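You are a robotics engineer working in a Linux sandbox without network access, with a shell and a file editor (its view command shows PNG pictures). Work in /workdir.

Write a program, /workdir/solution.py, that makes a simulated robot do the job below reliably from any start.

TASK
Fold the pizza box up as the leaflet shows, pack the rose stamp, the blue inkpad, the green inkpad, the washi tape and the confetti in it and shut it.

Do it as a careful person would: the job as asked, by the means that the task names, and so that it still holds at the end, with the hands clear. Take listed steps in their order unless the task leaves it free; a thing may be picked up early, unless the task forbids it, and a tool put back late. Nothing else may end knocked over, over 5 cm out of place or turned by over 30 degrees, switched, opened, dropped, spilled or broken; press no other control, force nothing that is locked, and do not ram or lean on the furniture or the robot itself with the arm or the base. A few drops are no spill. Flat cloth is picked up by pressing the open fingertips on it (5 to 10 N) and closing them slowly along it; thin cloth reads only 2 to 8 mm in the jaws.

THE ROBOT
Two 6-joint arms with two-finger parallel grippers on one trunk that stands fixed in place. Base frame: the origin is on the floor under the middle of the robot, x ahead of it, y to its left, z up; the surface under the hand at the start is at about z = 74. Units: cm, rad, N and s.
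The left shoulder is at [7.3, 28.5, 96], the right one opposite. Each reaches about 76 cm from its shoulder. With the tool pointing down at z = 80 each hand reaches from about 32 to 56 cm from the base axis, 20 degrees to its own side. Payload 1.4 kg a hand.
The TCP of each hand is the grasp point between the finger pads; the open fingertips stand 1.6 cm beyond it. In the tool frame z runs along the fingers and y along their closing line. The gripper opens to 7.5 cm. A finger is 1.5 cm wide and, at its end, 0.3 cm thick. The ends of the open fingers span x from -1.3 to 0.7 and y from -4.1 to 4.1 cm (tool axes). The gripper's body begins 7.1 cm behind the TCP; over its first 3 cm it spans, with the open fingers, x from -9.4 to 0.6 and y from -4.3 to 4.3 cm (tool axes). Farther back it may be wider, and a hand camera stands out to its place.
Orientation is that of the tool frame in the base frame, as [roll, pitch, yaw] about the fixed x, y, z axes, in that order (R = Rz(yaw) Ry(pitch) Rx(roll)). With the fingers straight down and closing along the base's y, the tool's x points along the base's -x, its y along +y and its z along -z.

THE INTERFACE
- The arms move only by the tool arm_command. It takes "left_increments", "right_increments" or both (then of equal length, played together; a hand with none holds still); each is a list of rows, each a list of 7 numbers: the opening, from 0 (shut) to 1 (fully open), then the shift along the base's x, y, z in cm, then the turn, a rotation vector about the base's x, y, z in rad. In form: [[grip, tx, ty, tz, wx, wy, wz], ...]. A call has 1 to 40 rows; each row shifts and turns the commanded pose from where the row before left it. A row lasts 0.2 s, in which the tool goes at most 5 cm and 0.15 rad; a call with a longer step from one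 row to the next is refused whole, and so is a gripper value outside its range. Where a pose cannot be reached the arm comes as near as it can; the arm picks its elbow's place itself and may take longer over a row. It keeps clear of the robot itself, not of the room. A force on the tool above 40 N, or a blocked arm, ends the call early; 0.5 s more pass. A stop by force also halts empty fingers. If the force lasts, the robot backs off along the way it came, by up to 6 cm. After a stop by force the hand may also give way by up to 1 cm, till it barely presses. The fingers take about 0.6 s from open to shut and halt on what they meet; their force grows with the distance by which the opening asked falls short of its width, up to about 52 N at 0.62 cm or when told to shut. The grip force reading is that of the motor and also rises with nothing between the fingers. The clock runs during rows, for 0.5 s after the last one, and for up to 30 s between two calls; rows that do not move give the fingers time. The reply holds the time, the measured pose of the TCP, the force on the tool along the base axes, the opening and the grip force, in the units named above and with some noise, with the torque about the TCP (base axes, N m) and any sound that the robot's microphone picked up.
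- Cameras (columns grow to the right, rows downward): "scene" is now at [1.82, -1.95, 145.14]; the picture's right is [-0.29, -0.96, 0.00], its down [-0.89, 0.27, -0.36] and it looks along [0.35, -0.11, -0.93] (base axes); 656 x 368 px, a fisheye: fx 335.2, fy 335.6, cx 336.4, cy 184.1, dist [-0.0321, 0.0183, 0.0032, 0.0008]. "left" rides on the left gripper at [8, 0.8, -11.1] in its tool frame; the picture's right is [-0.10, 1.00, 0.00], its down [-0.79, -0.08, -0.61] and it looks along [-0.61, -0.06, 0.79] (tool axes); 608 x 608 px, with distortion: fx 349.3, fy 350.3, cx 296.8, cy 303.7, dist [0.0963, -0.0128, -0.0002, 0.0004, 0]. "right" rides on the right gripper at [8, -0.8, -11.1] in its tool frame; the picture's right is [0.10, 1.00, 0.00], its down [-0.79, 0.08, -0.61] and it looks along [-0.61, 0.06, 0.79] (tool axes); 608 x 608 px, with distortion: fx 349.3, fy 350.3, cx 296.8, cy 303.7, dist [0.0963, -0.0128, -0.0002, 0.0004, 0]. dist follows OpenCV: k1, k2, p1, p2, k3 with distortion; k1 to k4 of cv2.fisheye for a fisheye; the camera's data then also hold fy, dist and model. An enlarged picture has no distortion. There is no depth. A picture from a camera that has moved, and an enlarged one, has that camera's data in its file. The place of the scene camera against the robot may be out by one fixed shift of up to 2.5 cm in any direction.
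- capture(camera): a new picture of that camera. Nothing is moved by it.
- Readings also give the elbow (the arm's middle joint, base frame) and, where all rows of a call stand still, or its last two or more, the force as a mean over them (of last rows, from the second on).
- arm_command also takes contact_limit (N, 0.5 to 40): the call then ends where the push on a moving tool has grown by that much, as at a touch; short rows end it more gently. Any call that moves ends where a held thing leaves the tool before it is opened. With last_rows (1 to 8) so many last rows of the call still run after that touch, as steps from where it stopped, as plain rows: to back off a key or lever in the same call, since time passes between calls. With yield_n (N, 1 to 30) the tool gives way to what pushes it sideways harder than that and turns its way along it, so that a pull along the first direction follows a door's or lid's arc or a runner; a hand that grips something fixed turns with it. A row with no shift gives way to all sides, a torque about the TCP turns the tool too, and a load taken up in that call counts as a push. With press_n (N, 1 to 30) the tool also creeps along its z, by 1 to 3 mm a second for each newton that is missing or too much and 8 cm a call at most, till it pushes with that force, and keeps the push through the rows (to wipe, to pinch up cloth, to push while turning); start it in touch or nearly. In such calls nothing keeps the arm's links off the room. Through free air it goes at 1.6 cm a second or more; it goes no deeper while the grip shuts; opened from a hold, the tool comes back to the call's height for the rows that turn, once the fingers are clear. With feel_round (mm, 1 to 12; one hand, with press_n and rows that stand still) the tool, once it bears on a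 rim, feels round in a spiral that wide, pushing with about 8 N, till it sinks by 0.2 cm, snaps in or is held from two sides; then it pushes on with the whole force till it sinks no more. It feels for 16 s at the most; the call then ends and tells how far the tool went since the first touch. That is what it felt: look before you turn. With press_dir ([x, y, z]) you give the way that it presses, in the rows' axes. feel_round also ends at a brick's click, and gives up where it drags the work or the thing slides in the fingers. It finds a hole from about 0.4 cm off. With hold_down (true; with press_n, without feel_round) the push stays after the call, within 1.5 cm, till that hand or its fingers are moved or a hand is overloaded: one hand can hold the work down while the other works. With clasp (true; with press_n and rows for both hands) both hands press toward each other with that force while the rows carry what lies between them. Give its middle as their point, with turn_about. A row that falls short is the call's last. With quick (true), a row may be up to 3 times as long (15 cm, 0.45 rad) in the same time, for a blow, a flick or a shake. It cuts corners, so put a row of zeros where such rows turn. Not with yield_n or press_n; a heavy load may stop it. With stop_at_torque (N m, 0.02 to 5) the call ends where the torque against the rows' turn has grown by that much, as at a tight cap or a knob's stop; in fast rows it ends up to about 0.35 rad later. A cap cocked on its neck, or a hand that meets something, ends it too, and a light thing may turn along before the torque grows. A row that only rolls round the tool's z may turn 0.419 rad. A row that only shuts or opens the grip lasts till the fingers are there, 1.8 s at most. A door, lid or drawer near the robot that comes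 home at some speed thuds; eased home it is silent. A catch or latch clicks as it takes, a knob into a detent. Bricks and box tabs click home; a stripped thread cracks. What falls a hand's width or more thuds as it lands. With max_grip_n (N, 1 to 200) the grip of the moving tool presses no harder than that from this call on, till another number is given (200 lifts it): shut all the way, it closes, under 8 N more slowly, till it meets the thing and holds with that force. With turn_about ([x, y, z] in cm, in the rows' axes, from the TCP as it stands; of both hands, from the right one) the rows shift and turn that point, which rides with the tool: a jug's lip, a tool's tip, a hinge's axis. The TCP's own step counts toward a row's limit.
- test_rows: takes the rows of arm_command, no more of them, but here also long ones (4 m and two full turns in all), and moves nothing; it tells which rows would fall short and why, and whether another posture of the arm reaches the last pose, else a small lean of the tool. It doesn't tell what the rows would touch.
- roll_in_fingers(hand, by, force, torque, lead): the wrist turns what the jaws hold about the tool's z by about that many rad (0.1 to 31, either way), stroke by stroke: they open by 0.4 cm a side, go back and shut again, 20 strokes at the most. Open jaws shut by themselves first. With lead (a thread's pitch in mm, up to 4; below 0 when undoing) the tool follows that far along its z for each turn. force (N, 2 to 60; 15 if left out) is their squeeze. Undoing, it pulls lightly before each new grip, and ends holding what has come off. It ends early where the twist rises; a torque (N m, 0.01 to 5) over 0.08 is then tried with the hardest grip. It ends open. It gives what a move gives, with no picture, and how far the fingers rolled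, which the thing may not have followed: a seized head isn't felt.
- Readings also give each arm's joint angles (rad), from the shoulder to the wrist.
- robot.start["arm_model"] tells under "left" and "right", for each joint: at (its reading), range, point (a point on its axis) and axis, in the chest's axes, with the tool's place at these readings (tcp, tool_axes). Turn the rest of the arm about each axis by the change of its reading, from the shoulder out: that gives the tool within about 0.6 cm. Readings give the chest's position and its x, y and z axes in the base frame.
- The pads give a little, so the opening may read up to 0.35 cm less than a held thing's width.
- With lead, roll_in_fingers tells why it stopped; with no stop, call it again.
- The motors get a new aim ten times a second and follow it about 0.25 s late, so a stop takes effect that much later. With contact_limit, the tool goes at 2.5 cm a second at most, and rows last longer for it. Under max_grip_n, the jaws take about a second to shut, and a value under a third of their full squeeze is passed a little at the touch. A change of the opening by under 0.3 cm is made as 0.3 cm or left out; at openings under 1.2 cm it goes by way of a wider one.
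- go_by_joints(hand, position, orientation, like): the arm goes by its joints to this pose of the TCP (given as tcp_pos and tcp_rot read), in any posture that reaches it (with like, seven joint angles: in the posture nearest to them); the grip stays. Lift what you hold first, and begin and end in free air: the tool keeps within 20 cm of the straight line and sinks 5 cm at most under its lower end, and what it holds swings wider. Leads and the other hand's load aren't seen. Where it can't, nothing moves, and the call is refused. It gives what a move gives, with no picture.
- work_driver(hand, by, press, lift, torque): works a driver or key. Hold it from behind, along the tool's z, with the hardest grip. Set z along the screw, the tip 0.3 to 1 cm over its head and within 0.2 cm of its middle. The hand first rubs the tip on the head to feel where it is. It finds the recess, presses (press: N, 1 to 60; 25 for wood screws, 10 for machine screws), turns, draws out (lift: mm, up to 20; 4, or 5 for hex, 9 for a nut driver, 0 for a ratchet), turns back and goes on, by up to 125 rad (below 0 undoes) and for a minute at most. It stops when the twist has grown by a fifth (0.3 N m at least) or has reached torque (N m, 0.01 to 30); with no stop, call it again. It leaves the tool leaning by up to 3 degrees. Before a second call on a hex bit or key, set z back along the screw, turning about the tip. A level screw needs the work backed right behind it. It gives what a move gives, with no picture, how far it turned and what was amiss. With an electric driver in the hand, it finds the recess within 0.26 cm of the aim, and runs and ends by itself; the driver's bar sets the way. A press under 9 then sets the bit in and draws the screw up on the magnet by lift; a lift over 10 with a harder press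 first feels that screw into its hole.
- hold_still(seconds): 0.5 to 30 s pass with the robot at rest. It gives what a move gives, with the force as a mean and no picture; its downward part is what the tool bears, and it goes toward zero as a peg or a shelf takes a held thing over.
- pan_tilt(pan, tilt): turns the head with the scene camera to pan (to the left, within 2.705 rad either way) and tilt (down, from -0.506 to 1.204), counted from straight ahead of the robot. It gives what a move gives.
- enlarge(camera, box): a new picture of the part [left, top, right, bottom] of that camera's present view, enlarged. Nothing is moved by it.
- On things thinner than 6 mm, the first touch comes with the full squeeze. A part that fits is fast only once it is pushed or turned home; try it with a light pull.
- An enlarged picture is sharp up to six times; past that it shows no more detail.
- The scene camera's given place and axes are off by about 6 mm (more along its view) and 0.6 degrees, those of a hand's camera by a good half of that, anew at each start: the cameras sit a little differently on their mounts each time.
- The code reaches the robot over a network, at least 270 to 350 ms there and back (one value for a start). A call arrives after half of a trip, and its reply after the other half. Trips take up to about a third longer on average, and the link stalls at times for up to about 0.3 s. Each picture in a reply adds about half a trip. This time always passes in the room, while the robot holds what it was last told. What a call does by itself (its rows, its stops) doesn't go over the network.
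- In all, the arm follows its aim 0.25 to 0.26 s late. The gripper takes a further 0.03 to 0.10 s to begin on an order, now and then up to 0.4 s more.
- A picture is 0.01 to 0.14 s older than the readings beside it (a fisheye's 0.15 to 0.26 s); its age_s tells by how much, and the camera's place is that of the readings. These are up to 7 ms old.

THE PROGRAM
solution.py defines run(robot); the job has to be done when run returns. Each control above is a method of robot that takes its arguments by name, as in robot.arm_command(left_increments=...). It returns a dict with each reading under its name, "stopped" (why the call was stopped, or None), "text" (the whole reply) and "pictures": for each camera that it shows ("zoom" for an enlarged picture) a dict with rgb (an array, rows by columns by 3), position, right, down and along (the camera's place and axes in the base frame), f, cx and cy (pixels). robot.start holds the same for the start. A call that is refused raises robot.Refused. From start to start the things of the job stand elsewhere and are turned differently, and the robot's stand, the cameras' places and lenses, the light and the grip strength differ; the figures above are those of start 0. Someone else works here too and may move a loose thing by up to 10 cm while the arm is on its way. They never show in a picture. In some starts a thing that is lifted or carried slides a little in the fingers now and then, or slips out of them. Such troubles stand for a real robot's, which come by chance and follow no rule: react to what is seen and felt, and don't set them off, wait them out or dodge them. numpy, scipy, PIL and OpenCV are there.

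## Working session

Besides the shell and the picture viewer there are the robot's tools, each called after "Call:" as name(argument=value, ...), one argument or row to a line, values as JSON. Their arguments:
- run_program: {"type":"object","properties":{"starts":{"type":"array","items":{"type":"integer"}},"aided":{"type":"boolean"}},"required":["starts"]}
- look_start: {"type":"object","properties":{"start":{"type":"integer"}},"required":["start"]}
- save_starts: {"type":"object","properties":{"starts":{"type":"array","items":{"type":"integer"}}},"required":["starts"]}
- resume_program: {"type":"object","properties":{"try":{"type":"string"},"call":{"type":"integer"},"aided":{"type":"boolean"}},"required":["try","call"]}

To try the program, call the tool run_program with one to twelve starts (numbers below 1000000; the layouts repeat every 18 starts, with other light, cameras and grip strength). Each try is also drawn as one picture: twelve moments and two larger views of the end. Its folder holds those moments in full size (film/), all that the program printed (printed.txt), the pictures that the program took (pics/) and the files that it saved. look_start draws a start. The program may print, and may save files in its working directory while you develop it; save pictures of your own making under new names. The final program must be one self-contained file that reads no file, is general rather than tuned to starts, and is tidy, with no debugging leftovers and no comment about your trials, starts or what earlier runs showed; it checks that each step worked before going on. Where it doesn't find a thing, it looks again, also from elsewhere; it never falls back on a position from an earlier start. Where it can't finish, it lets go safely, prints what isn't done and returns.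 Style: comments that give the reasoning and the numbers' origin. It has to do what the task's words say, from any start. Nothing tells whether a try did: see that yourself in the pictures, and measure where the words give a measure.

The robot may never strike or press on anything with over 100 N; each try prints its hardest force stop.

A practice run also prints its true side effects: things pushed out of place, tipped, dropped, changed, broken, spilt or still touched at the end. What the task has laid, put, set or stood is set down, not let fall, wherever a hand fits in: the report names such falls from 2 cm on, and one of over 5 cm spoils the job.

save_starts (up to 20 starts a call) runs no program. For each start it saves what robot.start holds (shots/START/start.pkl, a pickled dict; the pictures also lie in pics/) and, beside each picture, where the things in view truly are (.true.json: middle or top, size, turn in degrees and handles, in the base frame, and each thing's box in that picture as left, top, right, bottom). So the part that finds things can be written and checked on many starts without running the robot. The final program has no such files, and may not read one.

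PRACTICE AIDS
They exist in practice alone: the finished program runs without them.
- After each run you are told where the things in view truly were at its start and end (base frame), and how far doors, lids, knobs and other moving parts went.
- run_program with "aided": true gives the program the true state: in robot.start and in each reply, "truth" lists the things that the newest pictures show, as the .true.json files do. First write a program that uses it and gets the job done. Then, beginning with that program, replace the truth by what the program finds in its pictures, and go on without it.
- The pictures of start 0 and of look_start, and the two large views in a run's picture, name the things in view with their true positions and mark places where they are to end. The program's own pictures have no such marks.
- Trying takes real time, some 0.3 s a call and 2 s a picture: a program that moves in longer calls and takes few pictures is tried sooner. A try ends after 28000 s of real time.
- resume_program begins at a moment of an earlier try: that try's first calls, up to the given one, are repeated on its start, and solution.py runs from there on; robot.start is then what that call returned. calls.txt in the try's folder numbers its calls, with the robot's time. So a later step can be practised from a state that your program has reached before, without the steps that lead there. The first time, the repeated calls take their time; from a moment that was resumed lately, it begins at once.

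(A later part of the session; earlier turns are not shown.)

View /workdir/w/ends113.png

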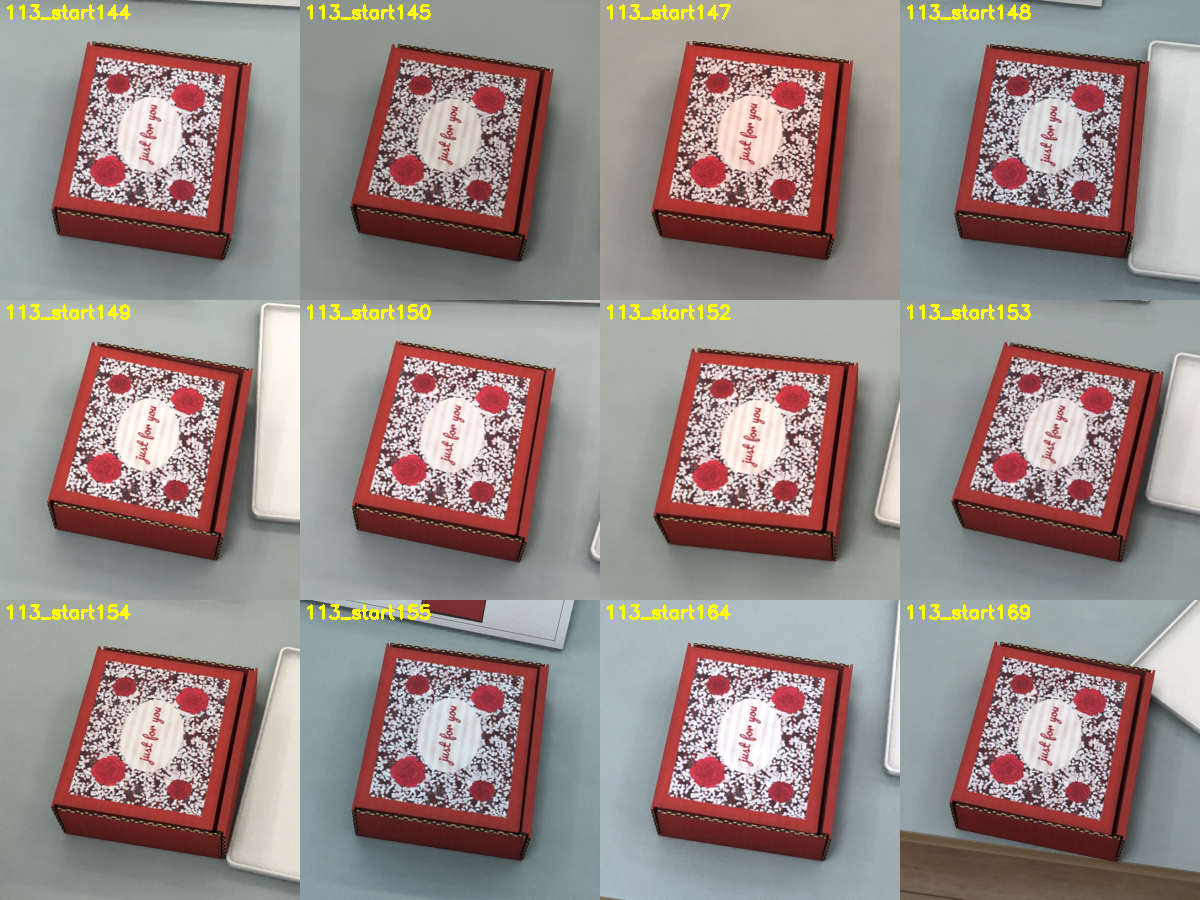

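View /workdir/w/m.png

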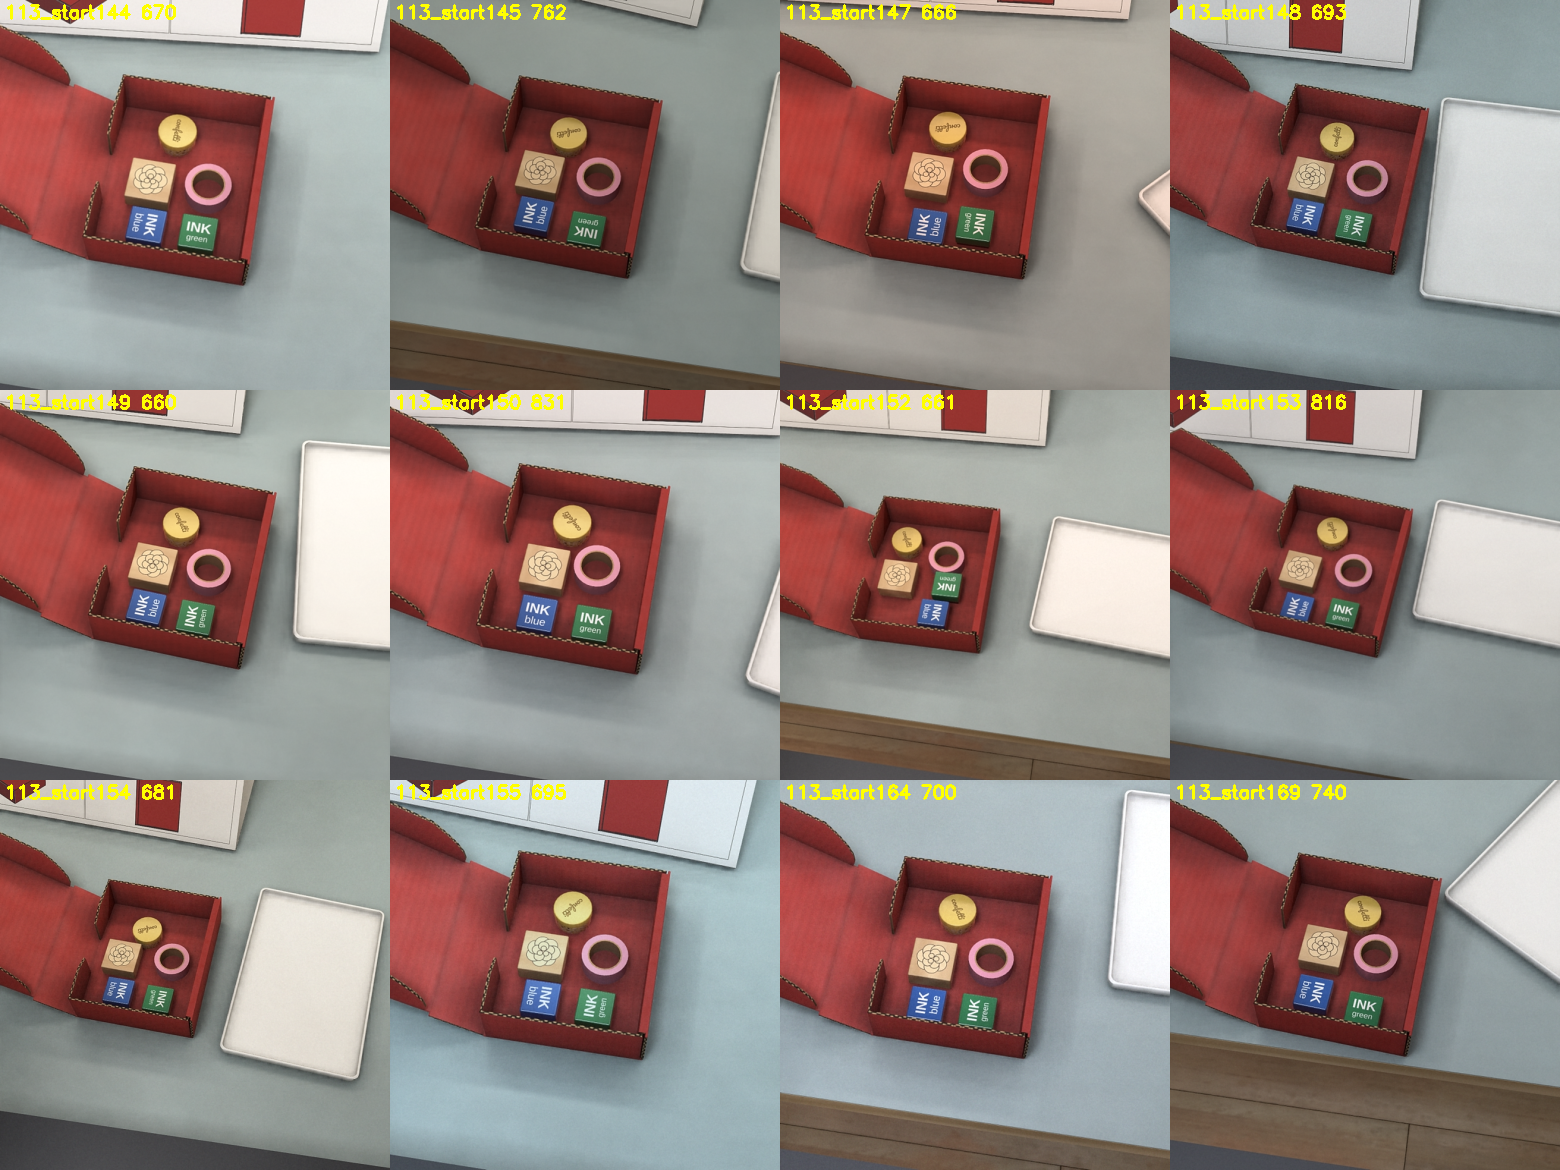

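```bash
cd /workdir; cmp solution.py runs/113_start144/solution.py && echo "identical to the tested file"; grep -n "^import\|^from" solution.py; grep -nE "open\(|pickle|imwrite|imread|np\.load|truth|DEV|TODO" solution.py; grep -niE "\b(start [0-9]+|trial|earlier run)" solution.py; sed -n 1,22p solution.py; cat runs/113_start*/printed.txt | sed 's/row [0-9]*/row N/' | cut -c1-80 | sort | uniq -c | sort -rn
```

```text
identical to the tested file
16:import math
17:import re
18:from collections import namedtuple
19:from functools import lru_cache
21:import cv2
22:import numpy as np
23:from scipy import ndimage
24:from scipy.spatial import ConvexHull, cKDTree
25:from scipy.spatial.transform import Rotation
"""Folds the pizza box from its flat blank, packs the five goods in it and shuts it.

The walls go up in the leaflet's order: sides, ears, the front wall rolled over till its tabs
click, the back wall. Then the goods go in, in the order named, and the lid comes down with its
wings and flap inside.

The arms are soft and their readings some degrees off, and the card springs back. So a model of
the blank is fitted to a picture from the hand before each piece of work, and to one from the head
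after it. What is seen then decides what is done next, so that a fold that did not hold, or a
thing that slipped or was moved, is simply taken up again.

Lengths are in cm and forces in N. Joints, yaws and headings are in rad; the angles of creases and
the tilts and leans of a hand are in degrees.
"""

import math
import re
from collections import namedtuple
from functools import lru_cache

import cv2
import numpy as np
     14 trying again: stopped in row N (left hand): the force on the tool passed its lim
     12 the box is folded, packed and shut
      2 trying again: the jaws missed the card
      2 trying again: the green inkpad is no longer where it was
      2 trying again: stopped in row N (right hand): the force on the tool passed its li
      1 trying again: the right hand met no surface where it should have
      1 trying again: the jaws missed the washi tape
      1 trying again: the finger missed the front wall's top
      1 trying again: the confetti is no longer where it was
      1 trying again: stopped in row N (right hand): the arm was blocked (hand on someth
      1 trying again: a pose is out of reach
```

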